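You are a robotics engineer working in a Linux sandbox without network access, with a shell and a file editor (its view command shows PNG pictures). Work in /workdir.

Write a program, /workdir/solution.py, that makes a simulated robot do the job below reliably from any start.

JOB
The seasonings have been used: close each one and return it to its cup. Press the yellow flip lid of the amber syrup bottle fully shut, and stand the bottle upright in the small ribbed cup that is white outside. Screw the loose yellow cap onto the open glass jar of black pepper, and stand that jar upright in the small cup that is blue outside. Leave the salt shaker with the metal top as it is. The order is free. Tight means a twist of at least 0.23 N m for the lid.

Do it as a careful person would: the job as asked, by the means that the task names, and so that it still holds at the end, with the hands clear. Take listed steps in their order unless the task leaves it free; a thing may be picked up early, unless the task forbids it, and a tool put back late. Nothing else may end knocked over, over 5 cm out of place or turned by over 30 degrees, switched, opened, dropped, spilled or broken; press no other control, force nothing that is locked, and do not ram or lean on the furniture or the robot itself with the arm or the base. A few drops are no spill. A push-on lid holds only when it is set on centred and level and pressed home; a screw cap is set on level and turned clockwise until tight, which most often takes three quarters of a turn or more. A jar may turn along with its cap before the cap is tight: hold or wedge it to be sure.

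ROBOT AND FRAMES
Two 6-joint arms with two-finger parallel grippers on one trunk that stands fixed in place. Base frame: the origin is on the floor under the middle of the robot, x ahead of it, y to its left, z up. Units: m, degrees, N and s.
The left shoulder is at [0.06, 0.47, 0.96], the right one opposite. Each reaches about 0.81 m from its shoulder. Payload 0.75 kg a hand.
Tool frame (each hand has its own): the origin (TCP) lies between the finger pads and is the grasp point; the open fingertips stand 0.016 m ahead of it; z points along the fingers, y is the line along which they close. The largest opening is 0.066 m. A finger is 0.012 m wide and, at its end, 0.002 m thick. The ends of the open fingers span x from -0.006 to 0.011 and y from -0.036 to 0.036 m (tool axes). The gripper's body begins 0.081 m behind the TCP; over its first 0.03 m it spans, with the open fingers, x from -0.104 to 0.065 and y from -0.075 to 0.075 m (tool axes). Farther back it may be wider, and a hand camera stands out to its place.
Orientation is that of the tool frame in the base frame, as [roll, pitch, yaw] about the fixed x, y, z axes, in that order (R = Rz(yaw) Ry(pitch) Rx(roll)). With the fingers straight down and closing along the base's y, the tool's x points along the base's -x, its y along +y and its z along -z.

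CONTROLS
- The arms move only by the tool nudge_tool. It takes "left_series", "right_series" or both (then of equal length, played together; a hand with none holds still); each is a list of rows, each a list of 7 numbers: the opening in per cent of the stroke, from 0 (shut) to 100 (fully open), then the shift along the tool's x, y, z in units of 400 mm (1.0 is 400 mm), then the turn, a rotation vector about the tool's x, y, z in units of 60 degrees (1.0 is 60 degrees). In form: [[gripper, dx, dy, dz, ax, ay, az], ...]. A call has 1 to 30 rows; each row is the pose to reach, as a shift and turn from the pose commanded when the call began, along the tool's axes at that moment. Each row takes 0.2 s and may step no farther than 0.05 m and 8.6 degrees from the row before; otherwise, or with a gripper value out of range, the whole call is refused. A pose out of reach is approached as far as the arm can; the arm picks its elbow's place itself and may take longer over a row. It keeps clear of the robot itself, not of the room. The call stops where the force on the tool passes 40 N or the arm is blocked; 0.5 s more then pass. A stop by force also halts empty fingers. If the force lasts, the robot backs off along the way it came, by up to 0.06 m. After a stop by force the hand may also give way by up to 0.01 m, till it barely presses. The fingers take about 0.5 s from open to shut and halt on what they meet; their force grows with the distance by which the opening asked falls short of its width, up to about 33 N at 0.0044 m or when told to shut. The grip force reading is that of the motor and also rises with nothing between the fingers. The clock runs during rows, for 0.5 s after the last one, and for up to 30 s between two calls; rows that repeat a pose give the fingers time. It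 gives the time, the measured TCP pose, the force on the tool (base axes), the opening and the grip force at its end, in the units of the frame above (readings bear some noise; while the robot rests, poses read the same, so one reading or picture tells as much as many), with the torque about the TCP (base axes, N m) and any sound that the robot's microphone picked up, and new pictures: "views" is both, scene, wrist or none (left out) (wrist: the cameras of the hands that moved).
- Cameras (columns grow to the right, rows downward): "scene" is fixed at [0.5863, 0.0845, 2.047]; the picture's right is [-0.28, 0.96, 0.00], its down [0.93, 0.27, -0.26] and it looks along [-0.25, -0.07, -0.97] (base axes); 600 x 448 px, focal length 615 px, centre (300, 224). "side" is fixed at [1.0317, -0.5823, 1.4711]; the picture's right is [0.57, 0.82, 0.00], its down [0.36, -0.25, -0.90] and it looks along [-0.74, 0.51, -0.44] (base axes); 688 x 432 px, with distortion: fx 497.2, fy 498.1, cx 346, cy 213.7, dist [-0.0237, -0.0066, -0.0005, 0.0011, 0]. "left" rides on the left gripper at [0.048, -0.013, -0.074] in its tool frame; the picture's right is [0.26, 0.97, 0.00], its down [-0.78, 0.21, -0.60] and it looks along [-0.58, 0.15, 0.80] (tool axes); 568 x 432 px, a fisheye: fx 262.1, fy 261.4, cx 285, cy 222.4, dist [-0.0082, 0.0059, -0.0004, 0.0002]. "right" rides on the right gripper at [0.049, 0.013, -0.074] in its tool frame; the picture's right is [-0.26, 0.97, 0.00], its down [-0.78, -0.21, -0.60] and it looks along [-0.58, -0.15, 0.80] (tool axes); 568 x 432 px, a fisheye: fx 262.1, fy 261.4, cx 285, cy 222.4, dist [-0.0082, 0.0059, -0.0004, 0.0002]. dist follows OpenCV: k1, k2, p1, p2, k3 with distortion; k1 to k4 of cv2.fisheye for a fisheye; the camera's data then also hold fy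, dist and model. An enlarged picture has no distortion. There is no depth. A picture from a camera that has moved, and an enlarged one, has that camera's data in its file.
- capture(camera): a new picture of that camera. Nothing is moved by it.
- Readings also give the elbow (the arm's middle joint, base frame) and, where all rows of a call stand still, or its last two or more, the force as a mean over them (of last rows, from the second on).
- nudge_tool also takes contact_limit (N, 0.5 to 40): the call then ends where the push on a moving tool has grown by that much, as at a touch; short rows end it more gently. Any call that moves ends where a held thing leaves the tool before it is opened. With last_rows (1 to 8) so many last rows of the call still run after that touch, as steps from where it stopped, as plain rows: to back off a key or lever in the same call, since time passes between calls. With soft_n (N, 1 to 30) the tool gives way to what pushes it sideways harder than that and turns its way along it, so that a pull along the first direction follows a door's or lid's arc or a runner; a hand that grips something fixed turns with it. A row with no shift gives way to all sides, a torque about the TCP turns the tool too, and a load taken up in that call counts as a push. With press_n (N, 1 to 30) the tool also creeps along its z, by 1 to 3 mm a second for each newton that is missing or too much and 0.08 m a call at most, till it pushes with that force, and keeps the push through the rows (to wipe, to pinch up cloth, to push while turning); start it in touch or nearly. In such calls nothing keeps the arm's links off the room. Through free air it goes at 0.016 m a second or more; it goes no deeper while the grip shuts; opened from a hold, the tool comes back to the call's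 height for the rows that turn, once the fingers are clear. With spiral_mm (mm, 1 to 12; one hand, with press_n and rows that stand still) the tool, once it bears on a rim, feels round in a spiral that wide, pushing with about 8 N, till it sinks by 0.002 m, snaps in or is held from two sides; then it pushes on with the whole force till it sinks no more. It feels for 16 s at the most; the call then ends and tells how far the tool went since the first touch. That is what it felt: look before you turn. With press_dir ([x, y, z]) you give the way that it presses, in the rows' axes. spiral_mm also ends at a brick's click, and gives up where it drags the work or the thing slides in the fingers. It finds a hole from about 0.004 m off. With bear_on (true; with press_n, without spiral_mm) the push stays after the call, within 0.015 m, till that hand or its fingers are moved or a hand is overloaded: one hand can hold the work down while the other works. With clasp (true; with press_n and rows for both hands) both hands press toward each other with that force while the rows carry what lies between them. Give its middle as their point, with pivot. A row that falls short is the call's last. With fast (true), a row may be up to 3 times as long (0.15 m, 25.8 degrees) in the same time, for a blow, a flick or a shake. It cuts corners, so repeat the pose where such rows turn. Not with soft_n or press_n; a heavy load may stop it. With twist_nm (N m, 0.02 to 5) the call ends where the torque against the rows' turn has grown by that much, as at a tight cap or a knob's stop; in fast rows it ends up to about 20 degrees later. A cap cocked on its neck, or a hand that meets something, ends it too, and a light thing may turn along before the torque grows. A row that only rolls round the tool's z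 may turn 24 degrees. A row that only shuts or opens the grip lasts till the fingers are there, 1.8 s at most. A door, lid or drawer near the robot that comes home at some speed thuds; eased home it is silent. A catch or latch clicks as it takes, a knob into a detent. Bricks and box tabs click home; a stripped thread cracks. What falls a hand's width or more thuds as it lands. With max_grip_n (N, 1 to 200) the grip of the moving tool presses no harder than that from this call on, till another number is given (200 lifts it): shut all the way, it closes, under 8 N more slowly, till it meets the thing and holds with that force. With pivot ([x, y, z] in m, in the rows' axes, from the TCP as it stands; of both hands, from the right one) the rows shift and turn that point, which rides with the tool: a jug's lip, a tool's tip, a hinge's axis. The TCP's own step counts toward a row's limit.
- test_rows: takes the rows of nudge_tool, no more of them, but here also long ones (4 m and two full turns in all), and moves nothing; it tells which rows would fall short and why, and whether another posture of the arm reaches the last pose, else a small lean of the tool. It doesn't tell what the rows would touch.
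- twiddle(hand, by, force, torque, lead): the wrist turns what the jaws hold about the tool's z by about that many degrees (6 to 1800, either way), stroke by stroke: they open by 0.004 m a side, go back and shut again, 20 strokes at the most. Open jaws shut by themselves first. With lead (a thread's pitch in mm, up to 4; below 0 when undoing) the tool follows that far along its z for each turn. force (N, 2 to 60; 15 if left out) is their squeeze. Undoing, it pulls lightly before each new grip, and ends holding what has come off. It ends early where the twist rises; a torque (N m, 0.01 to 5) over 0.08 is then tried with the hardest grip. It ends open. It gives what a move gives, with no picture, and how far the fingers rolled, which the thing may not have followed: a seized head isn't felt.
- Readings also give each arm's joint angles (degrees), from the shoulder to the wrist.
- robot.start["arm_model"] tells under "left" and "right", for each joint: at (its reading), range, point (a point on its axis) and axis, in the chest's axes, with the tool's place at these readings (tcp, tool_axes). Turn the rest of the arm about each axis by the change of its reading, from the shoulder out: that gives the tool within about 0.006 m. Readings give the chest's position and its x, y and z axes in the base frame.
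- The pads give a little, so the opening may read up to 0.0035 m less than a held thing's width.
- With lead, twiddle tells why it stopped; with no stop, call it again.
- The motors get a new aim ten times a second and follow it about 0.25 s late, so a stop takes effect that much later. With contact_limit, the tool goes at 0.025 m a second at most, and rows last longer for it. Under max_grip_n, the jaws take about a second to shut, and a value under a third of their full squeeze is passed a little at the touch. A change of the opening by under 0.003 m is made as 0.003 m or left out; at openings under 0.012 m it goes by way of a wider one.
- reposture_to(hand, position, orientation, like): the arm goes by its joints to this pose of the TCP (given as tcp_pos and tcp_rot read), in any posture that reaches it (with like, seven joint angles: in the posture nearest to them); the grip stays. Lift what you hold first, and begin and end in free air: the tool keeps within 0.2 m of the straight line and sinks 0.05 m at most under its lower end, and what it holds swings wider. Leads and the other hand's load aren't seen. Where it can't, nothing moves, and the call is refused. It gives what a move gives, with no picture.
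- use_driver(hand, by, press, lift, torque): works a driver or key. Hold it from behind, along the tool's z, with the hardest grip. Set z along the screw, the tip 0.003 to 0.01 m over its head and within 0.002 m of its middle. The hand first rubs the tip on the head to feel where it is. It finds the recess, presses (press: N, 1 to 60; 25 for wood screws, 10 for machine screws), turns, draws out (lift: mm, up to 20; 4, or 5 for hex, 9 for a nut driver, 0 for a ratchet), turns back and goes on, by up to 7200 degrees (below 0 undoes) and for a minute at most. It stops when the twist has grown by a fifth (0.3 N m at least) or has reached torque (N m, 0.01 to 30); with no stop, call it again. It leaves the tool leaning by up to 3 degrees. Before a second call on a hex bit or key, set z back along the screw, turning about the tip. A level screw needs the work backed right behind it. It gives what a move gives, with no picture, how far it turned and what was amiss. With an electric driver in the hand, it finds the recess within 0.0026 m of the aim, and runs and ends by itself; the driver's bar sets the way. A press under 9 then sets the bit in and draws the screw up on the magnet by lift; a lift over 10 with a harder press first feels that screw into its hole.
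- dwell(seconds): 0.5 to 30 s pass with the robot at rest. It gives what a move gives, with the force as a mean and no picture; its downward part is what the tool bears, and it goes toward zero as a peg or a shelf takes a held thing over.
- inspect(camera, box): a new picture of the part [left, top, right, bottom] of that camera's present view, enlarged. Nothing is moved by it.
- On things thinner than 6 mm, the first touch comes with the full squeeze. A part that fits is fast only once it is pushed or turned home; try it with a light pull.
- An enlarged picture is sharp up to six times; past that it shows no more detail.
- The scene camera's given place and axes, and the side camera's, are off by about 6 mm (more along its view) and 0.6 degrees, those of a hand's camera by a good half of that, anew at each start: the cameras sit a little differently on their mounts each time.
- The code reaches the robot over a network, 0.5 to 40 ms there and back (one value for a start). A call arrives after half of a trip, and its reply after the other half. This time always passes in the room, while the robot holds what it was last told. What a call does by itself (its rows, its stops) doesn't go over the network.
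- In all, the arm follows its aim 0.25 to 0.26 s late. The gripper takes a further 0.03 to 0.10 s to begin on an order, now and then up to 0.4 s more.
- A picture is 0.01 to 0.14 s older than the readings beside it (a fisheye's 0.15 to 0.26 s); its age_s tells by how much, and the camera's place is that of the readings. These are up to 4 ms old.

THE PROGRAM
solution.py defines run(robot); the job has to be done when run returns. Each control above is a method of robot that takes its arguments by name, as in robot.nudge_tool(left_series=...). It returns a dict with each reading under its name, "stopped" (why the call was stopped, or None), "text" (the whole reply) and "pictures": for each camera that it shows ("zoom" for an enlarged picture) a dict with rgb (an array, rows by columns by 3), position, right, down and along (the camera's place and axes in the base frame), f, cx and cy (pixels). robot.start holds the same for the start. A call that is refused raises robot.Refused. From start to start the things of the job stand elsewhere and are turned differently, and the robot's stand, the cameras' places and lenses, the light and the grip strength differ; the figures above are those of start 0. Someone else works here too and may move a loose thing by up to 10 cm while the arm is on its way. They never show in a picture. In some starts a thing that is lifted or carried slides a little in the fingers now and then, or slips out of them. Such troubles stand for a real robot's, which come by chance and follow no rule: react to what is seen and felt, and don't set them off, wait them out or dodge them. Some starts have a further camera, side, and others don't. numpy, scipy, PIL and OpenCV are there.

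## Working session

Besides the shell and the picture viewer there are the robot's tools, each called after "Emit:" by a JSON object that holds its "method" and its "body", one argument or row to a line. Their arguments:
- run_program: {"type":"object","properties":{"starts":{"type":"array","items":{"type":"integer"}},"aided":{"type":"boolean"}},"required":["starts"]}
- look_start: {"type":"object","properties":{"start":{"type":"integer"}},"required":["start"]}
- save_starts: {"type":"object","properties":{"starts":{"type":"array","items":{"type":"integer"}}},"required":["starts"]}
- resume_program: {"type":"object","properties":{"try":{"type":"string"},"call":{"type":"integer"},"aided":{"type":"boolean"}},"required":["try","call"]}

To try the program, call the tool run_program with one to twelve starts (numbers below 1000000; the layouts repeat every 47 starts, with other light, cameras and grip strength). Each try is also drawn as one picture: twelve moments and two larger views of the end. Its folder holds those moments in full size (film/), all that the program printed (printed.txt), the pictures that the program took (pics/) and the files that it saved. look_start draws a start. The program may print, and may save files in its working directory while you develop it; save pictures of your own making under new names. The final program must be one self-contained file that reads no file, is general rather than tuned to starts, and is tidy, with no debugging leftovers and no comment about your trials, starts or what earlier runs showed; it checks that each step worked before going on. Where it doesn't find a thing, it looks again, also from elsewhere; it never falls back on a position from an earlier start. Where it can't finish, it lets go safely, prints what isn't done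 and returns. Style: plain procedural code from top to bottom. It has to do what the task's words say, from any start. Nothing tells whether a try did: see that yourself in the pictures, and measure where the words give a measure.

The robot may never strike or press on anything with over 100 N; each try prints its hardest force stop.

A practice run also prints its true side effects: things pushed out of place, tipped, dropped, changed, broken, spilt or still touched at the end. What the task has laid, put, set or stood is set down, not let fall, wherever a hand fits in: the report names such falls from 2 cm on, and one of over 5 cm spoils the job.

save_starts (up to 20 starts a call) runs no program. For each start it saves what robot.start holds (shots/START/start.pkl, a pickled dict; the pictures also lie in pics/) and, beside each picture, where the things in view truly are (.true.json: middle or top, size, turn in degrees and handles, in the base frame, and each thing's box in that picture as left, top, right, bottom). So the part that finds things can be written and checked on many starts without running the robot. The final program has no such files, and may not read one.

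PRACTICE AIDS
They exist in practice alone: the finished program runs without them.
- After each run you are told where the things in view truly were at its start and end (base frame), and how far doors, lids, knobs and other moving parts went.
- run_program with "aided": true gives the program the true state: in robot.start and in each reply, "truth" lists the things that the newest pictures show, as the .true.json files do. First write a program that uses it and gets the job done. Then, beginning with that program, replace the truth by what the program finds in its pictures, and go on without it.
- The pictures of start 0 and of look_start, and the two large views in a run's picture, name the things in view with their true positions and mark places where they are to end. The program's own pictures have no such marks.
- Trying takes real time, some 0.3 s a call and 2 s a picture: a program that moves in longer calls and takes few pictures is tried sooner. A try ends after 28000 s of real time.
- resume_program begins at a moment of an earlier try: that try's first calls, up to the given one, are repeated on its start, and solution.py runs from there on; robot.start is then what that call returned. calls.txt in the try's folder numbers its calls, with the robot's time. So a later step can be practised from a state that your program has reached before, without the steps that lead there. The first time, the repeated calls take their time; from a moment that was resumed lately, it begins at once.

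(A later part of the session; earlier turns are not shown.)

```bash
cd /workdir; ls; ls src dev | head -120; wc -l src/*; cat src/b_vision.py
```

```text
dev
pics
runs
shots
solution.py
src
start0
dev:
__pycache__
a.png
b.png
brief.py
build.sh
ed.py
exp.py
exp_drop.py
exp_full.py
exp_lying.py
exp_move.py
exp_resume.py
expo.py
f_37_left.png
f_37_right.png
f_t0_left.png
f_t0_right.png
f_t5_left.png
f_t5_right.png
fing.py
fit0.py
fv.py
harness.py
hy.py
kin0.py
layouts.pkl
lib0.py
lib1.py
m_scene0.png
m_scene1.png
m_side0.png
m_side1.png
mo.py
mock.py
mont.py
o.txt
off.py
ov.py
poses.pkl
pr.sh
q1.py
q10.py
q11.py
q2.py
q3.py
q4.py
q5.py
q6.py
q7.py
q8.py
q9.py
rect.py
rep.py
replay.py
rows41.pkl
sol.py
sol_041.py
sol_055.py
stub.py
summ.py
sv.py
t1.py
t10.py
t11.py
t12.py
t13.py
t14.py
t15.py
t16.py
t17.py
t18.py
t19.py
t2.py
t20.py
t21.py
t22.py
t23.py
t24.py
t25.py
t26.py
t27.py
t28.py
t29.py
t3.py
t30.py
t31.py
t32.py
t33.py
t34.py
t4.py
t5.py
t6.py
t7.py
t8.py
t9.py

src:
a_model.py
b_vision.py
c_motion.py
d_task.py
e_lid.py
f_carry.py
g_cap.py
h_run.py
  297 src/a_model.py
  461 src/b_vision.py
  293 src/c_motion.py
  160 src/d_task.py
   81 src/e_lid.py
  398 src/f_carry.py
  147 src/g_cap.py
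   89 src/h_run.py
 1926 total


# ---------------------------------------------------------------- pictures

def camera_frame(picture):
    axes = np.c_[picture['right'], picture['down'], picture['along']]
    return frame(picture['position'], Rotation.from_matrix(axes).as_matrix())


def camera_pose(view, x):
    name = view['camera']
    given = pose_of(name, x, view['arms']) @ twist(x[BLOCK['shot']]) @ world['mount'][name] if name in SIDE else view['frame']
    return given @ twist(x[BLOCK[name]])


def pixels(view, points):
    """Where points given in the camera's axes fall in the picture."""
    k = view.get('dist')
    if view.get('model') == 'fisheye':
        off = np.hypot(points[..., 0], points[..., 1]) + 1e-9
        angle = np.arctan2(off, points[..., 2])
        square = np.minimum(angle * angle, 3)
        scale = angle * (1 + square * (k[0] + square * (k[1] + square * (k[2] + square * k[3])))) / off
        u, v = points[..., 0] * scale, points[..., 1] * scale
    else:
        depth = np.maximum(points[..., 2], 1e-3)
        u, v = points[..., 0] / depth, points[..., 1] / depth
        if k is not None:
            square = np.minimum(u * u + v * v, 2)
            scale = 1 + square * (k[0] + square * (k[1] + square * k[4]))
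            u, v = (u * scale + 2 * k[2] * u * v + k[3] * (square + 2 * u * u),
                    v * scale + 2 * k[3] * u * v + k[2] * (square + 2 * v * v))
    return np.stack([view['cx'] + view['f'] * u, view['cy'] + view.get('fy', view['f']) * v], -1)


def make_view(camera, picture):
    """A picture with its edges, its colours and the arms' state when it was taken."""
    view = dict(picture, camera=camera, frame=camera_frame(picture), arms={hand: arm_state(hand) for hand in SIDE})
    if camera in SIDE and picture.get('model') == 'fisheye':
        view['arms'][camera] = (view['frame'] @ inverse(world['mount'][camera]), *view['arms'][camera][1:])
    image = cv2.GaussianBlur(picture['rgb'].astype(np.float32) / 255, (0, 0), 0.7)
    grey = image[::4, ::4].reshape(-1, 3)
    grey = grey[grey.min(1) >= 0.75 * grey.max(1)]
    white = np.median(grey[grey.sum(1) >= np.percentile(grey.sum(1), 75)], axis=0) + 1e-3
    image = np.clip(image / white * 0.85, 0, 1).astype(np.float32)
    lab = cv2.cvtColor(image, cv2.COLOR_RGB2Lab) * np.float32([0.8, 1.2, 1.2])
    view['slopes'] = cv2.Sobel(lab, cv2.CV_32F, 1, 0) / 8, cv2.Sobel(lab, cv2.CV_32F, 0, 1) / 8
    xx, xy, yy = (np.einsum('ijk,ijk->ij', view['slopes'][a], view['slopes'][b]) for a, b in ((0, 0), (0, 1), (1, 1)))
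    strength = np.sqrt(np.hypot(xx - yy, 2 * xy))
    strength = strength ** 2 / (strength ** 2 + 1.0 ** 2)
    direction = np.arctan2(2 * xy, xx - yy)
    layers = [strength * ramp(np.cos(direction - k * np.pi / 8), 0.6, 0.95) for k in range(16)]
    view['edges'] = np.stack([cv2.GaussianBlur(layer.astype(np.float32), (0, 0), 0.8) for layer in layers])
    hue, saturation, value = cv2.split(cv2.cvtColor(image, cv2.COLOR_RGB2HSV))
    strong = ramp(saturation, 0.2, 0.45) * ramp(value, 0.15, 0.3) * ramp(hue, 75, 65)
    view['amber'], view['yellow'] = strong * ramp(hue, 18, 26), strong * ramp(hue, 35, 41)
    view['blue'] = cv2.dilate(ramp(abs(hue - 222), 35, 22) * ramp(saturation, 0.1, 0.28) * ramp(value, 0.1, 0.2), np.ones((3, 3)))
    view['dark'] = ramp(value, 0.6, 0.35) * (1 - view['blue'] * ramp(saturation, 0.3, 0.5))
    view['pale'] = ramp(value, 0.15, 0.3) * ramp(saturation, 0.35, 0.2) * (1 - view['blue'])
    view['white'] = view['pale'] * ramp(value, 0.3, 0.5)
    view['rim'] = np.ones(value.shape, bool)
    rows, columns = np.indices(value.shape)
    inner = (slice(3, -3), slice(3, -3))
    view['rim'][inner] = (np.hypot(columns - view['cx'], rows - view['cy']) > 1.1 * view['f'])[inner] & (view.get('model') == 'fisheye')
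    return view


def sample(image, places, *layer):
    column = np.clip(np.rint(places[..., 0]).astype(np.int32), 0, image.shape[-1] - 1)
    row = np.clip(np.rint(places[..., 1]).astype(np.int32), 0, image.shape[-2] - 1)
    return image[(*layer, row, column)]


def outline(view, points, count=None):
    """Points spread along the outline of a convex solid that is given in the camera's axes."""
    axis = unit(points.mean(0))
    across = unit(np.cross(axis, (0.6, 0.8, 0.01)))
    flat = points @ np.c_[across, np.cross(axis, across)] / np.maximum(points @ axis, 1e-3)[:, None]
    hull = cv2.convexHull(np.float32(flat * 1000), returnPoints=False)[:, 0]
    hull = np.r_[hull, hull[0]]
    length = np.r_[0, np.cumsum(np.linalg.norm(np.diff(flat[hull], axis=0), axis=1))]
    count = count or int(np.clip(length[-1] * view['f'] / 3, 24, 120))
    stops = (np.arange(count) + 0.5) * length[-1] / count
    return np.stack([np.interp(stops, length, points[hull, i]) for i in range(3)], 1)


def normals_of(places):
    along = unit(np.roll(places, -1, 0) - np.roll(places, 1, 0))
    normals = np.c_[along[:, 1], -along[:, 0]]
    return normals * np.sign(np.sum(normals * (places - places.mean(0))))


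def cover(view, depth, points, margin):
    """Enter a solid, given in the camera's axes, into a map of the nearest distances."""
    if unit(points)[:, 2].max() > 0.3 and unit(points.mean(0))[2] > 0:
        mask = np.zeros(depth.shape, np.uint8)
        border = np.int32(np.clip(np.rint(pixels(view, outline(view, points, 60))), -9999, 9999))
        cv2.fillPoly(mask, [border], 1)
        cv2.polylines(mask, [border], True, 1, margin)
        np.minimum(depth, np.linalg.norm(points.mean(0)) - 0.01, out=depth, where=mask > 0)


def robot_depth(view, x):
    """How far from the camera the robot hides what lies behind it, pixel by pixel."""
    depth = np.where(view['rim'], 0, 9).astype(np.float32)
    to_camera = inverse(camera_pose(view, x))
    for hand, (_, joints, opening) in view['arms'].items():
        tool = to_camera @ pose_of(hand, x, view['arms'])
        for sign in (1, -1):
            for sections in (FINGER, FINGER_ROOT):
                cover(view, depth, apply(tool, finger(sign, opening, sections)), 7)
        if hand != view['camera']:
            centres, radii = arm_balls(hand, joints + x[BLOCK[hand + ' joints']], opening)
            centres = apply(to_camera, centres)
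            for centre, place, radius in list(zip(centres, pixels(view, centres), radii))[10:]:
                distance = np.linalg.norm(centre)
                if centre[2] > 0.3 * distance:
                    mask = cv2.circle(np.zeros(depth.shape, np.uint8), np.int32(place), int(view['f'] * radius / distance + 3), 1, -1)
                    np.minimum(depth, distance - radius, out=depth, where=mask > 0)
    return depth


def hiding(view, x, name):
    """The nearest distances of all that may hide this thing or this hand's fingers.

    Other things easily pass for the shaker, so it counts as hidden wherever they show.
    """
    depth = np.where(view['rim'], 0, 9).astype(np.float32) if name in SIDE else view['robot'].copy()
    for other in world['things']:
        if other != name:
            for points in solids_of(view, x, other)[:1 if name == 'cap' and other in lineage(name) else None]:
                cover(view, depth, points, 3)
    return depth * (depth == 9) if name == 'shaker' else depth


# ---------------------------------------------------------------- matching outlines

def relative(view, x, name):
    return inverse(camera_pose(view, x)) @ pose_of(name, x, view['arms'])


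def solids_of(view, x, name):
    pose = relative(view, x, name)
    return [apply(pose, points) for points in PARTS[name]]


def sensitivity(view, x, name):
    """How a thing shifts and turns in the camera's axes with each number of the state."""
    blocks = {view['camera'], 'shot'}
    for link in lineage(name) + [view['camera']] * (view['camera'] in SIDE):
        blocks |= {link + ' joints', link + ' foot'} if link in SIDE else {link}
    undo = inverse(relative(view, x, name))
    change = np.zeros((6, len(x)))
    for block in blocks:
        for i in range(BLOCK[block].start, BLOCK[block].stop):
            moved = x.copy()
            moved[i] += 1e-6
            step = relative(view, moved, name) @ undo
            change[:, i] = np.r_[step[:3, 3], step[2, 1], step[0, 2], step[1, 0]] / 1e-6
    return change


def solid_marks(view, solids, count=None):
    """The outline points of solids that the others leave free, with their normals in the picture and their weights."""
    borders = [outline(view, points, count) for points in solids]
    places = [pixels(view, border) for border in borders]
    whole = [i for i, points in enumerate(solids) if len(points) != 40]
    marks = []
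    for i, (border, place) in enumerate(zip(borders, places)):
        keep = np.ones(len(border), bool)
        for j in whole:
            if j != i and i in whole and np.linalg.norm(solids[j].mean(0)) < np.linalg.norm(solids[i].mean(0)) + 0.01:
                polygon = np.float32(places[j])
                keep &= np.array([cv2.pointPolygonTest(polygon, point, True) < -1.5 for point in place.tolist()])
        spacing = np.linalg.norm(place - np.roll(place, 1, 0), axis=1)
        marks.append((border[keep], normals_of(place)[keep], np.clip(spacing[keep] / 3, 1, 1 if count else 4)))
    return [np.concatenate(column) for column in zip(*marks)]


def marks_of(view, x, name):
    """The marks of a thing, or of the tips of a hand's fingers."""
    if name in PARTS:
        return solid_marks(view, solids_of(view, x, name))
    pose = relative(view, x, name)
    marks = solid_marks(view, [apply(pose, finger(sign, view['arms'][name][2], FINGER)) for sign in (1, -1)], 160)
    keep = apply(inverse(pose), marks[0])[:, 2] > -0.008
    return [column[keep] for column in marks]


def pixel_slopes(view, points):
    """How points move in the picture as they shift and turn in the camera's axes: N x 2 x 6."""
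    here = pixels(view, points)
    steps = [points + 1e-6 * axis for axis in np.eye(3)] + [points + 1e-6 * np.cross(axis, points) for axis in np.eye(3)]
    return np.stack([(pixels(view, step) - here) / 1e-6 for step in steps], 2)


def match(view, looks, pose, marks, depth, slopes, steps):
    """For each step along the slopes: how well the picture shows the marks there, and the share that is in sight."""
    points, normals, weights = marks
    distances = np.linalg.norm(points, axis=1)
    moves = (np.float32(steps) @ np.float32(slopes.reshape(-1, steps.shape[1]).T)).reshape(len(steps), -1, 2)
    moved = np.float32(pixels(view, points)) + moves
    seen = (sample(depth, moved) > distances) & (points[:, 2] > 0.1 * distances)
    layer = np.rint(np.arctan2(normals[:, 1], normals[:, 0]) * 16 / np.pi).astype(int) % 16
    score = (sample(view['edges'], moved, layer) * seen) @ weights / (seen @ weights + 1e-9) * ramp(seen.mean(1), 0, 0.4)
    for colour, probes, low, high in looks:
        probes = apply(pose, probes)
        moved = np.float32(pixels(view, probes)) + moves.mean(1, keepdims=True)
        free = sample(depth, moved) > np.linalg.norm(probes, axis=1)
        score = score * ramp(((sample(view[colour], moved) * free).sum(1) + (low + high) / 2) / (free.sum(1) + 1), low, high)
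    return score, seen.mean(1)


def search(view, name, x, covariance, coloured=True):
    """Seek a thing as far off as the filter allows: its score, its share in sight, and the filter with it found."""
    marks = marks_of(view, x, name)
    depth = hiding(view, x, name)
    if len(marks[0]) < 12 or unit(marks[0])[:, 2].mean() < 0.35:
        return 0, 0, x, covariance
    change = sensitivity(view, x, name)
    values, vectors = np.linalg.eigh(covariance)
    root = vectors * np.sqrt(np.maximum(values, 0))
    slopes = pixel_slopes(view, marks[0])
    across = np.einsum('na,nak->nk', marks[1], slopes) @ change @ root / np.sqrt(len(slopes))
    sizes, modes = np.linalg.svd(across, full_matrices=False)[1:]
    modes = root @ modes[:4].T
    slopes = slopes @ change @ modes
    looks, pose = LOOKS[name] if coloured else (), relative(view, x, name)
    in_sight = match(view, looks, pose, marks, depth, slopes, np.zeros((1, 4)))[1][0]
    if in_sight < 0.25:
        return 0, in_sight, x, covariance
    centre, spans = np.zeros(4), np.minimum(3.5 * sizes[:4], 80)
    for limits in ((40, 40, 1, 0), (5, 5, 5, 2), (2, 2, 2, 2)):
        counts = np.minimum(np.ceil(spans / 1.0 - 0.3), limits).astype(int)
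        pitch = spans / np.maximum(counts, 1) * (counts > 0)
        steps = centre + np.stack(np.meshgrid(*[np.arange(-n, n + 1) for n in counts]), -1).reshape(-1, 4) * pitch / sizes[:4]
        scores, shares = match(view, looks, pose, marks, depth, slopes, steps)
        best = np.argmax(scores * np.exp(-0.012 * np.sum(steps ** 2, 1)))
        centre = steps[best]
        spans = np.where(counts > 0, pitch * np.where(counts > 2, 2.0, 1.0), spans)
    known = sizes[:4] ** 2 / (sizes[:4] ** 2 + 0.7 ** 2)
    return scores[best], min(in_sight, shares[best]), x + modes @ centre, covariance - modes * known @ modes.T


def edge_offsets(view, places, normals):
    """The strength of edges across the outline at small offsets from it, peaks only."""
    offsets = np.arange(-4, 4.01, 0.25)
    probe = np.float32(places[:, None] + offsets[:, None] * normals[:, None])
    u, v = (cv2.remap(slope, probe[..., 0], probe[..., 1], cv2.INTER_CUBIC) for slope in view['slopes'])
    nu, nv = normals[:, 0, None, None], normals[:, 1, None, None]
    strength = np.maximum(np.linalg.norm(u * nu + v * nv, axis=2) - np.linalg.norm(u * nv - v * nu, axis=2), 0)
    strength[:, 1:-1] *= (strength[:, 1:-1] >= strength[:, :-2]) & (strength[:, 1:-1] > strength[:, 2:])
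    strength[:, [0, -1]] = 0
    return offsets, strength ** 2 / (strength ** 2 + 1.5 ** 2) * strength ** 0.3


def refine(view, names, x):
    """Update the filter with the outlines of these things, beginning at the state x."""
    changes = {name: sensitivity(view, x, name) for name in names}
    depths = {name: hiding(view, x, name) for name in names}
    for width in (1.8, 1.3, 1.0, 0.8, 0.8):
        information, pull = np.zeros_like(world['P']), np.zeros_like(x)
        for name in names:
            points, normals, _ = marks_of(view, x, name)
            places, distances = pixels(view, points), np.linalg.norm(points, axis=1)
            scale = view['f'] / distances.mean() / 1000
            offsets, strength = edge_offsets(view, places, normals)
            strength *= np.exp(-0.5 * (offsets / (width * max(1, 0.5 * scale))) ** 2) * (sample(depths[name], places) > distances)[:, None]
            total = strength.sum(1)
            blur = np.hypot(3 if name in CLEAR and view['camera'] == 'scene' else 0.4, ROUGHNESS.get(name, 0.1) * scale)
            weights = np.diag(total / (total + 0.3) * 24 / len(points) / (1.5 * blur) ** 2)
            angles = np.arctan2(normals[:, 1], normals[:, 0])
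            shared = blur * np.c_[0.8 * np.ones(len(points)), 0.5 * normals, 0.7 * np.cos(2 * angles), 0.7 * np.sin(2 * angles)]
            weighted = weights @ shared
            weights -= weighted @ np.linalg.solve(np.eye(5) + shared.T @ weighted, weighted.T)
            rows = np.einsum('na,nak->nk', normals, pixel_slopes(view, points)) @ changes[name]
            information += rows.T @ weights @ rows
            pull += rows.T @ weights @ ((strength @ offsets) / (total + 1e-9))
        covariance = np.linalg.solve(np.eye(len(x)) + world['P'] @ information, world['P'])
        x = world['x'] + covariance @ (pull + information @ (x - world['x']))
    world['x'], world['P'] = x, (covariance + covariance.T) / 2


def scan(view, name, solids, depth, spot, span, *looks):
    """The best score and pose of solids that stand on the bare counter near a spot."""
    to_camera = inverse(camera_pose(view, world['x']))
    middle = apply(to_camera @ spot, solids[0].mean(0))
    if unit(middle)[2] < 0.45 or not 0.09 < np.linalg.norm(middle) < 0.003 * view['f'] or sample(view['rim'], pixels(view, middle)):
        return 0, spot
    marks = solid_marks(view, [apply(to_camera @ spot, points) for points in solids], 36)
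    slopes = pixel_slopes(view, marks[0])[:, :, :3] @ to_camera[:3, :2]
    counts = np.minimum(np.ceil(span * np.linalg.norm(slopes.mean(0), axis=0) / 1.3), 12).astype(int)
    steps = np.stack(np.meshgrid(*[np.linspace(-span, span, 2 * n + 1) for n in counts]), -1).reshape(-1, 2)
    ground = ('white', rings((0, 1000 * BULK[name][0][0] + 10))[::3], 0.15, 0.35)
    scores, shares = match(view, [*LOOKS[name], *looks, ground], to_camera @ spot, marks, depth, slopes, steps)
    scores *= ramp(shares, 0.3, 0.7)
    return scores.max(), shifted(spot, (*steps[scores.argmax()], 0))


def candidates(view, name, around):
    """The likeliest poses of a thing on the counter, all over it or around a place."""
    depth = hiding(view, world['x'], name)
    spots = [frame((x, y, COUNTER)) for x in np.arange(0.26, 0.75, 0.04) for y in np.arange(-0.68, 0.7, 0.04)
             if around is None or np.hypot(x - around[0], y - around[1]) < 0.15]
    shapes = [[points @ turn(2, yaw) for points in PARTS[name]] for yaw in np.arange(3 if name == 'bottle' else 1) * 60 * DEG]
    hits = sorted((scan(view, name, solids, depth, spot, 0.02) for spot in spots for solids in shapes), key=lambda hit: -hit[0])
    taken = [(place_of(other)[:2], 0.75 * (BULK[name][0][0] + BULK[other][0][0])) for other in world['things']
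             if other in BULK and name not in lineage(other) and other not in view['missed']]
    poses = []
    for score, pose in hits:
        if score > 0.4 * CONVINCING[name] and len(poses) < 2 and all(np.linalg.norm(pose[:2, 3] - place) > gap for place, gap in taken):
            taken.append((pose[:2, 3], 0.03))
            if name == 'bottle':
                turned = [pose @ frame(rotation=turn(2, yaw)) for yaw in np.arange(18) * 10 * DEG]
                pose = max((scan(view, name, PARTS[name], depth, spot, 0.008) for spot in turned), key=lambda hit: hit[0])[1]
            poses.append(pose)
    return poses


def heel_of(name):
    """The point of its bottom edge on which a fallen thing rests."""
    return np.array([0, PARTS[name][0][:, 1].min(), 0])


def fallen_candidates(view, name):
    """The likeliest poses of a closed thing that has fallen: lying on the counter, or standing or leaning in its cup."""
    heel, top, depth = heel_of(name), YELLOW_TOP[name] * UP, hiding(view, world['x'], name)
    grid = np.stack(np.meshgrid(np.arange(world['edge'], 0.74, 0.004), np.arange(-0.7, 0.7, 0.004), COUNTER - heel[1]), -1)[:, :, 0]
    points = apply(inverse(camera_pose(view, world['x'])), grid)
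    places = pixels(view, points)
    shown = cv2.blur(sample(view['yellow'], places) * (sample(depth, places) > np.linalg.norm(points, axis=2)), (5, 5))
    for x, y, radius, _ in cylinders(None, riders(name)):
        shown[np.hypot(grid[..., 0] - x, grid[..., 1] - y) < radius + 0.005] = 0
    peaks = (shown > 0.4) & (shown == cv2.dilate(shown, np.ones((9, 9))))
    spots = [frame(point) @ frame(rotation=turn(2, yaw) @ turn(0, 90 * DEG)) @ frame(-top)
             for point in grid[peaks][np.argsort(-shown[peaks])[:12]] for yaw in np.arange(45) * 8 * DEG]
    if CUP_OF[name] in world['things']:
        floor = place_of(CUP_OF[name]) + CUP_FLOOR * UP
        for yaw in np.arange(24) * 15 * DEG:
            spots.append(frame(floor, turn(2, yaw)))
            spots += [frame(floor, turn(2, yaw)) @ frame((0, 0.038 * np.tan(lean) - 0.041, 0), turn(0, lean)) @ frame(-heel)
                      for lean in np.array([18, 30, 42, 54]) * DEG]
    solids = PARTS[name] + [PARTS['cap'][0] + SEAT * UP] * (name == 'jar')
    yellow = ('yellow', rings((0, 10))[::4] * (1, 1, 0) + top, 0.3, 0.7)
    hits = sorted((scan(view, name, solids, depth, spot, 0.016, yellow) for spot in spots), key=lambda hit: -hit[0])
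    return [pose for score, pose in hits[:3] if score > 0.4 * CONVINCING[name]]


def lid_pose(opening, facing=0):
    return frame(rotation=turn(2, facing)) @ frame(HINGE, turn(0, -opening))


def vote(name, score, share):
    """How far a match speaks for or against a pose."""
    return (score - CONVINCING[name] - 0.05) * ramp(share, 0.45, 0.85)


def find_lid(views, *expected):
    """Enter the lid on the side of the bottle and at the opening that these pictures bear out best."""
    poses = [*expected] + [lid_pose(opening, facing) for facing in (0, np.pi) for opening in np.arange(0, 151, 10) * DEG]
    votes = 0.2 * (np.arange(len(poses)) < len(expected))
    for view in views:
        world['things'].pop('lid', None)
        reset_block('lid', spread(0.0002, (2, 0.1, 0.1)))
        x, covariance = search(take_up(view), 'bottle', world['x'], world['P'])[2:]
        for index, pose in enumerate(poses):
            world['things']['lid'] = {'base': pose, 'parent': 'bottle'}
            votes[index] += vote('lid', *search(view, 'lid', x, covariance)[:2])
    put_thing('lid', poses[votes.argmax()], spread(0.0002, (4, 0.1, 0.1)), 'bottle')


def seat_cap():
    put_thing('cap', frame(SEAT * UP), spread((0.0005, 0.0005, 0.002), 1), 'jar')
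    world['done'].add('cap on')
    world['lost'].discard('cap')


def stand(name, pose, doubt=0.008):
    """Enter a thing as resting at about this pose, with what sits on it."""
    upward = pose[2, :3] ** 2
    put_thing(name, pose, spread(0.0002 + doubt * (1 - upward), 0.1 + 1000 * doubt * upward * (1, 1, name == 'bottle')))
    if name == 'jar' and 'cap on' in world['done'] and 'cap' not in world['things']:
        seat_cap()
    if name == 'bottle' and 'lid' in world['done'] and 'lid' not in world['things']:
        put_thing('lid', lid_pose(0), spread(0.0002, 0.1), 'bottle')


def detect(views, name, around=None):
    """Seek a thing in these pictures and enter it where they agree that it is; tell whether they do."""
    before = dict(world['things']), world['x'].copy(), world['P'].copy()
    best = 0.06, None, None
    fallen = name in world['lost'] and (name == 'bottle' or name == 'jar' and 'cap on' in world['done'])
    for pose in [pose for view in views for pose in candidates(view, name, around) + (fallen_candidates(view, name) if fallen else [])]:
        stand(name, pose)
        votes = [sum(vote(part, *search(view, part, world['x'], world['P'])[:2]) for part in riders(name) if part != 'lid')
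                 for view in views]
        if sum(votes) > best[0]:
            best = sum(votes), views[np.argmax(votes)], pose
    world['things'], world['x'], world['P'] = before
    _, view, pose = best
    if view is None:
        return False
    world['lost'].discard(name)
    stand(name, pose)
    x = search(view, 'cap' if 'cap' in riders(name) else name, world['x'], world['P'])[2]
    loosen(name, spread(0.1 * (pose[2, :3] ** 2 < 0.01), 0))
    refine(view, [part for part in riders(name) if part != 'lid'], x)
    return True


def telling(name):
    """Whether a known thing's colour shows from wherever it is seen; that of a cup or of a held jar does not."""
    return name in ('bottle', 'lid', 'cap') or name in CLEAR and not world['things'][name]['parent']


def track(view, names):
    """Seek the things one after the other; give the scores of those found, those missed, and the state."""
    x, covariance, found, missed = world['x'], world['P'], {}, []
    for name in names:
        score, share, *filtered = search(view, name, x, covariance, coloured=telling(name))
        if score > CONVINCING.get(name, 0.5):
            found[name] = score * share
            x, covariance = filtered
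        elif share > 0.6:
            missed.append(name)
    return found, missed, x


def take_up(view):
    """Make ready to match things in this picture."""
    reset_block('shot', ERRORS['shot'])
    view['robot'] = robot_depth(view, world['x'])
    return view


def allow_for_moves(view):
    """Let go of the place of a thing that a picture shows much better some way off, lest other edges pass for it."""
    for name in (*CUP_OF, *CUP_OF.values()):
        if name in world['things'] and not world['things'][name]['parent']:
            covariance = world['P'].copy()
            here = search(view, name, world['x'], covariance, telling(name))[0]
            loosen(name, spread((0.02, 0.02, 0), 0))
            there, share = search(view, name, world['x'], world['P'], telling(name))[:2]
            if (there - here) * share < 0.17 or there < CONVINCING[name] + 0.15:
                world['P'] = covariance


def observe(view):
    """Update the filter with the known things in a picture; a scene picture that misses most of them tells nothing."""
    take_up(view)
    names, tries = [name for name in PARTS if name in world['things']], []
    for first in range(max(len(names), 1)):
        tries.append(track(view, [view['camera']] * (view['camera'] in SIDE) + names[first:] + names[:first]))
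        if not tries[-1][1]:
            break
    view['found'], view['missed'], x = max(tries, key=lambda result: sum(result[0].values()))
    if view['camera'] == 'scene' and len(view['missed']) >= len(view['found']):
        view['found'], view['missed'], x = {}, [], world['x']
    refine(view, list(view['found']), x)
    view['robot'] = robot_depth(view, world['x'])
    return view
```

```bash
cd /workdir; cat src/e_lid.py; cat dev/t33.py dev/t34.py dev/build.sh
```

```text
# ---------------------------------------------------------------- the flip lid

def lid_at(opening):
    """The pose of the lid if it were swung to this opening."""
    return pose_of('lid') @ frame(rotation=turn(0, np.arctan2(-pose_of('lid')[2, 1], pose_of('lid')[2, 2]) - opening))


def lid_stroke(rotation):
    """Poses in which the shut fingers push the lid down, and how far the fingertip has to stand off it."""
    edges = finger(1, 0, FINGER)
    edges = np.vstack([np.linspace(edges[i], edges[j], 24) for i, j in ((1, 9), (3, 11), (0, 4), (2, 6))])
    edges = np.r_[edges, edges * (1, -1, 1)] @ rotation.T
    tip = rotation @ (0.006, 0, 0.0168)
    poses, worst = [], 0
    for opening in np.linspace(lean_of('lid') + 12 * DEG, 0, 13):
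        lid = lid_at(opening)
        position = apply(lid, (0, -0.027, 0.0095)) - tip
        x, y, z = apply(inverse(lid), edges + position).T
        off = np.max(0.0095 - z[np.hypot(x, y + 0.0195) < 0.021])
        poses.append(frame(position + off * lid[:3, 2], rotation))
        worst = max(worst, off)
    return poses, worst


def shutting():
    """The ways of shutting the lid: their cost, the hand and its rotation."""
    options = []
    for hand in SIDE:
        around = dict(surroundings(hand, ('bottle', 'lid'), alone=True), opening=0)
        for tilt in range(10, 81, 10):
            for swing in range(-60, 61, 20):
                rotation = hand_pose(UP, bearing(hand, place_of('bottle')) + swing * DEG, tilt * DEG)[:3, :3]
                poses, off = lid_stroke(rotation)
                cost = strain(hand, [shifted(poses[0], 0.035 * UP), *poses[::4], shifted(poses[-1], -0.02 * UP)], around)
                options.append((cost + off / 0.01 + tilt / 60 + abs(swing) / 60, hand, rotation))
    return options


def measure_lid(hand, *expected):
    """How far the lid stands open in a new picture."""
    del world['things']['lid']
    view = shoot(hand)
    seen = look(hand, view)
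    find_lid([view], *expected)
    if not {'bottle', 'lid'} & {*seen, *observe(view)['found']}:
        raise Trouble('the bottle is not where it was')
    return lean_of('lid')


def shut_lid():
    need('bottle')
    if least_cost(shutting()) == np.inf:
        move_to('bottle', free_places('bottle', 0.05)[:20])
    hand, rotation = cheapest(shutting(), 'neither hand reaches the lid')
    planned, opening = pose_of('lid'), lean_of('lid')
    draw_near(hand, shifted(lid_stroke(rotation)[0][0], 0.035 * UP), 'bottle', 0.015)
    if abs(measure_lid(hand, inverse(pose_of('bottle')) @ planned) - opening) > 20 * DEG or apart(place_of('lid'), planned[:3, 3]) > 0.015:
        raise Trouble('the lid is not as it was')
    planned = pose_of('bottle')
    set_grip(hand, 0)
    settle(hand, shifted(lid_stroke(rotation)[0][0], 0.02 * UP), 0.003)
    confirm(hand, 'bottle', planned)
    poses = lid_stroke(rotation)[0]
    settle(hand, poses[0], 0.003)
    heard = glide(hand, *poses[1:], step=0.004)
    for force in (8, 14, 20):
        heard += press(hand, force, 8)['text']
        if 'click' in heard:
            break
    settle(hand, shifted(poses[-1], 0.025 * UP), 0.008)
    set_grip(hand, STROKE)
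    loosen('bottle', spread((0.002, 0.002, 0), (0, 0, 2)))
    if 'click' in heard:
        shut = measure_lid(hand, lid_pose(0)) < 8 * DEG
    else:
        shut = measure_lid(hand) < 4 * DEG and opening < 8 * DEG
    if not shut:
        raise Trouble('the lid has not shut')
    put_thing('lid', lid_pose(0), spread(0.0002, 0.1), 'bottle')
"""Peak memory and time of a survey replayed from a log."""
import sys,pickle,importlib.util,resource,time,numpy as np
spec=importlib.util.spec_from_file_location('m',sys.argv[1]); S=importlib.util.module_from_spec(spec); spec.loader.exec_module(S)
print('imports',rss())
L=pickle.load(open(sys.argv[2],'rb')); n=[0]
class R:
    start=L[0][2]; Refused=KeyError
    def __getattr__(s,k):
        def g(**a):
            n[0]+=1; assert L[n[0]][0]==k,(n,k); return L[n[0]][2]
        return g
print('log',rss()); t=time.time()
S.begin(R()); S.free_hands(); S.survey(); print('survey',rss(),'%.1fs'%(time.time()-t),{k:(S.place_of(k)[:2]*1000).round(1).tolist() for k in S.world['things']})
t=time.time(); S.world['reading']=L[21][2]; S.look('scene',S.make_view('scene',L[22][2]['pictures']['scene'])); print('look',rss(),'%.2fs'%(time.time()-t))
import sys,glob,pickle,copy; sys.path.insert(0,'/workdir/dev')
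import sol
from sol import *
np.set_printoptions(precision=1,suppress=True,linewidth=200)
def show(d,top=1):
    c=sorted(glob.glob(d+'/cp_lid_*'),key=lambda f:int(f.split('_')[-1][:-4]))
    if not c: return
    n,w,_=pickle.load(open(c[0],'rb')); world.update({'lost':set(),**w}); out=[]
    for cost,hand,rot in sorted(shutting(),key=lambda o:o[0])[:top]:
        poses,off=lid_stroke(rot); J=np.array([joints_for(hand,p) for p in poses])/DEG
        push=unit((poses[-1]-poses[0])[:3,3]*(1,1,0)); h=np.arctan2(rot[1,2],rot[0,2])
        out.append('%.1f %s tilt %.0f swing %.0f push %.0f off %.0f j3 %.0f j5 %.0f dj4 %.0f'%(cost,hand[0],np.arccos(-rot[2,2])/DEG,wrap(h-bearing(hand,place_of('bottle')))/DEG,wrap(np.arctan2(push[1],push[0])-h)/DEG,off*1000,J[:,2].min(),abs(J[:,4]).min(),np.ptp(J[:,3])))
    s=int(d.split('start')[1]); print(s,s%47,'\n      '.join(out),flush=True)
if __name__=='__main__':
    show('../runs/057_start266',12); seen={31}
    for d in sorted(glob.glob('../runs/0[3-5]*'),reverse=True):
        s=int(d.split('start')[1])%47
        if s not in seen and glob.glob(d+'/cp_lid_*') and d[8:11]>='035': seen.add(s); show(d)
#!/bin/bash
cd /workdir; cat src/[a-z]_*.py > dev/sol.py
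```

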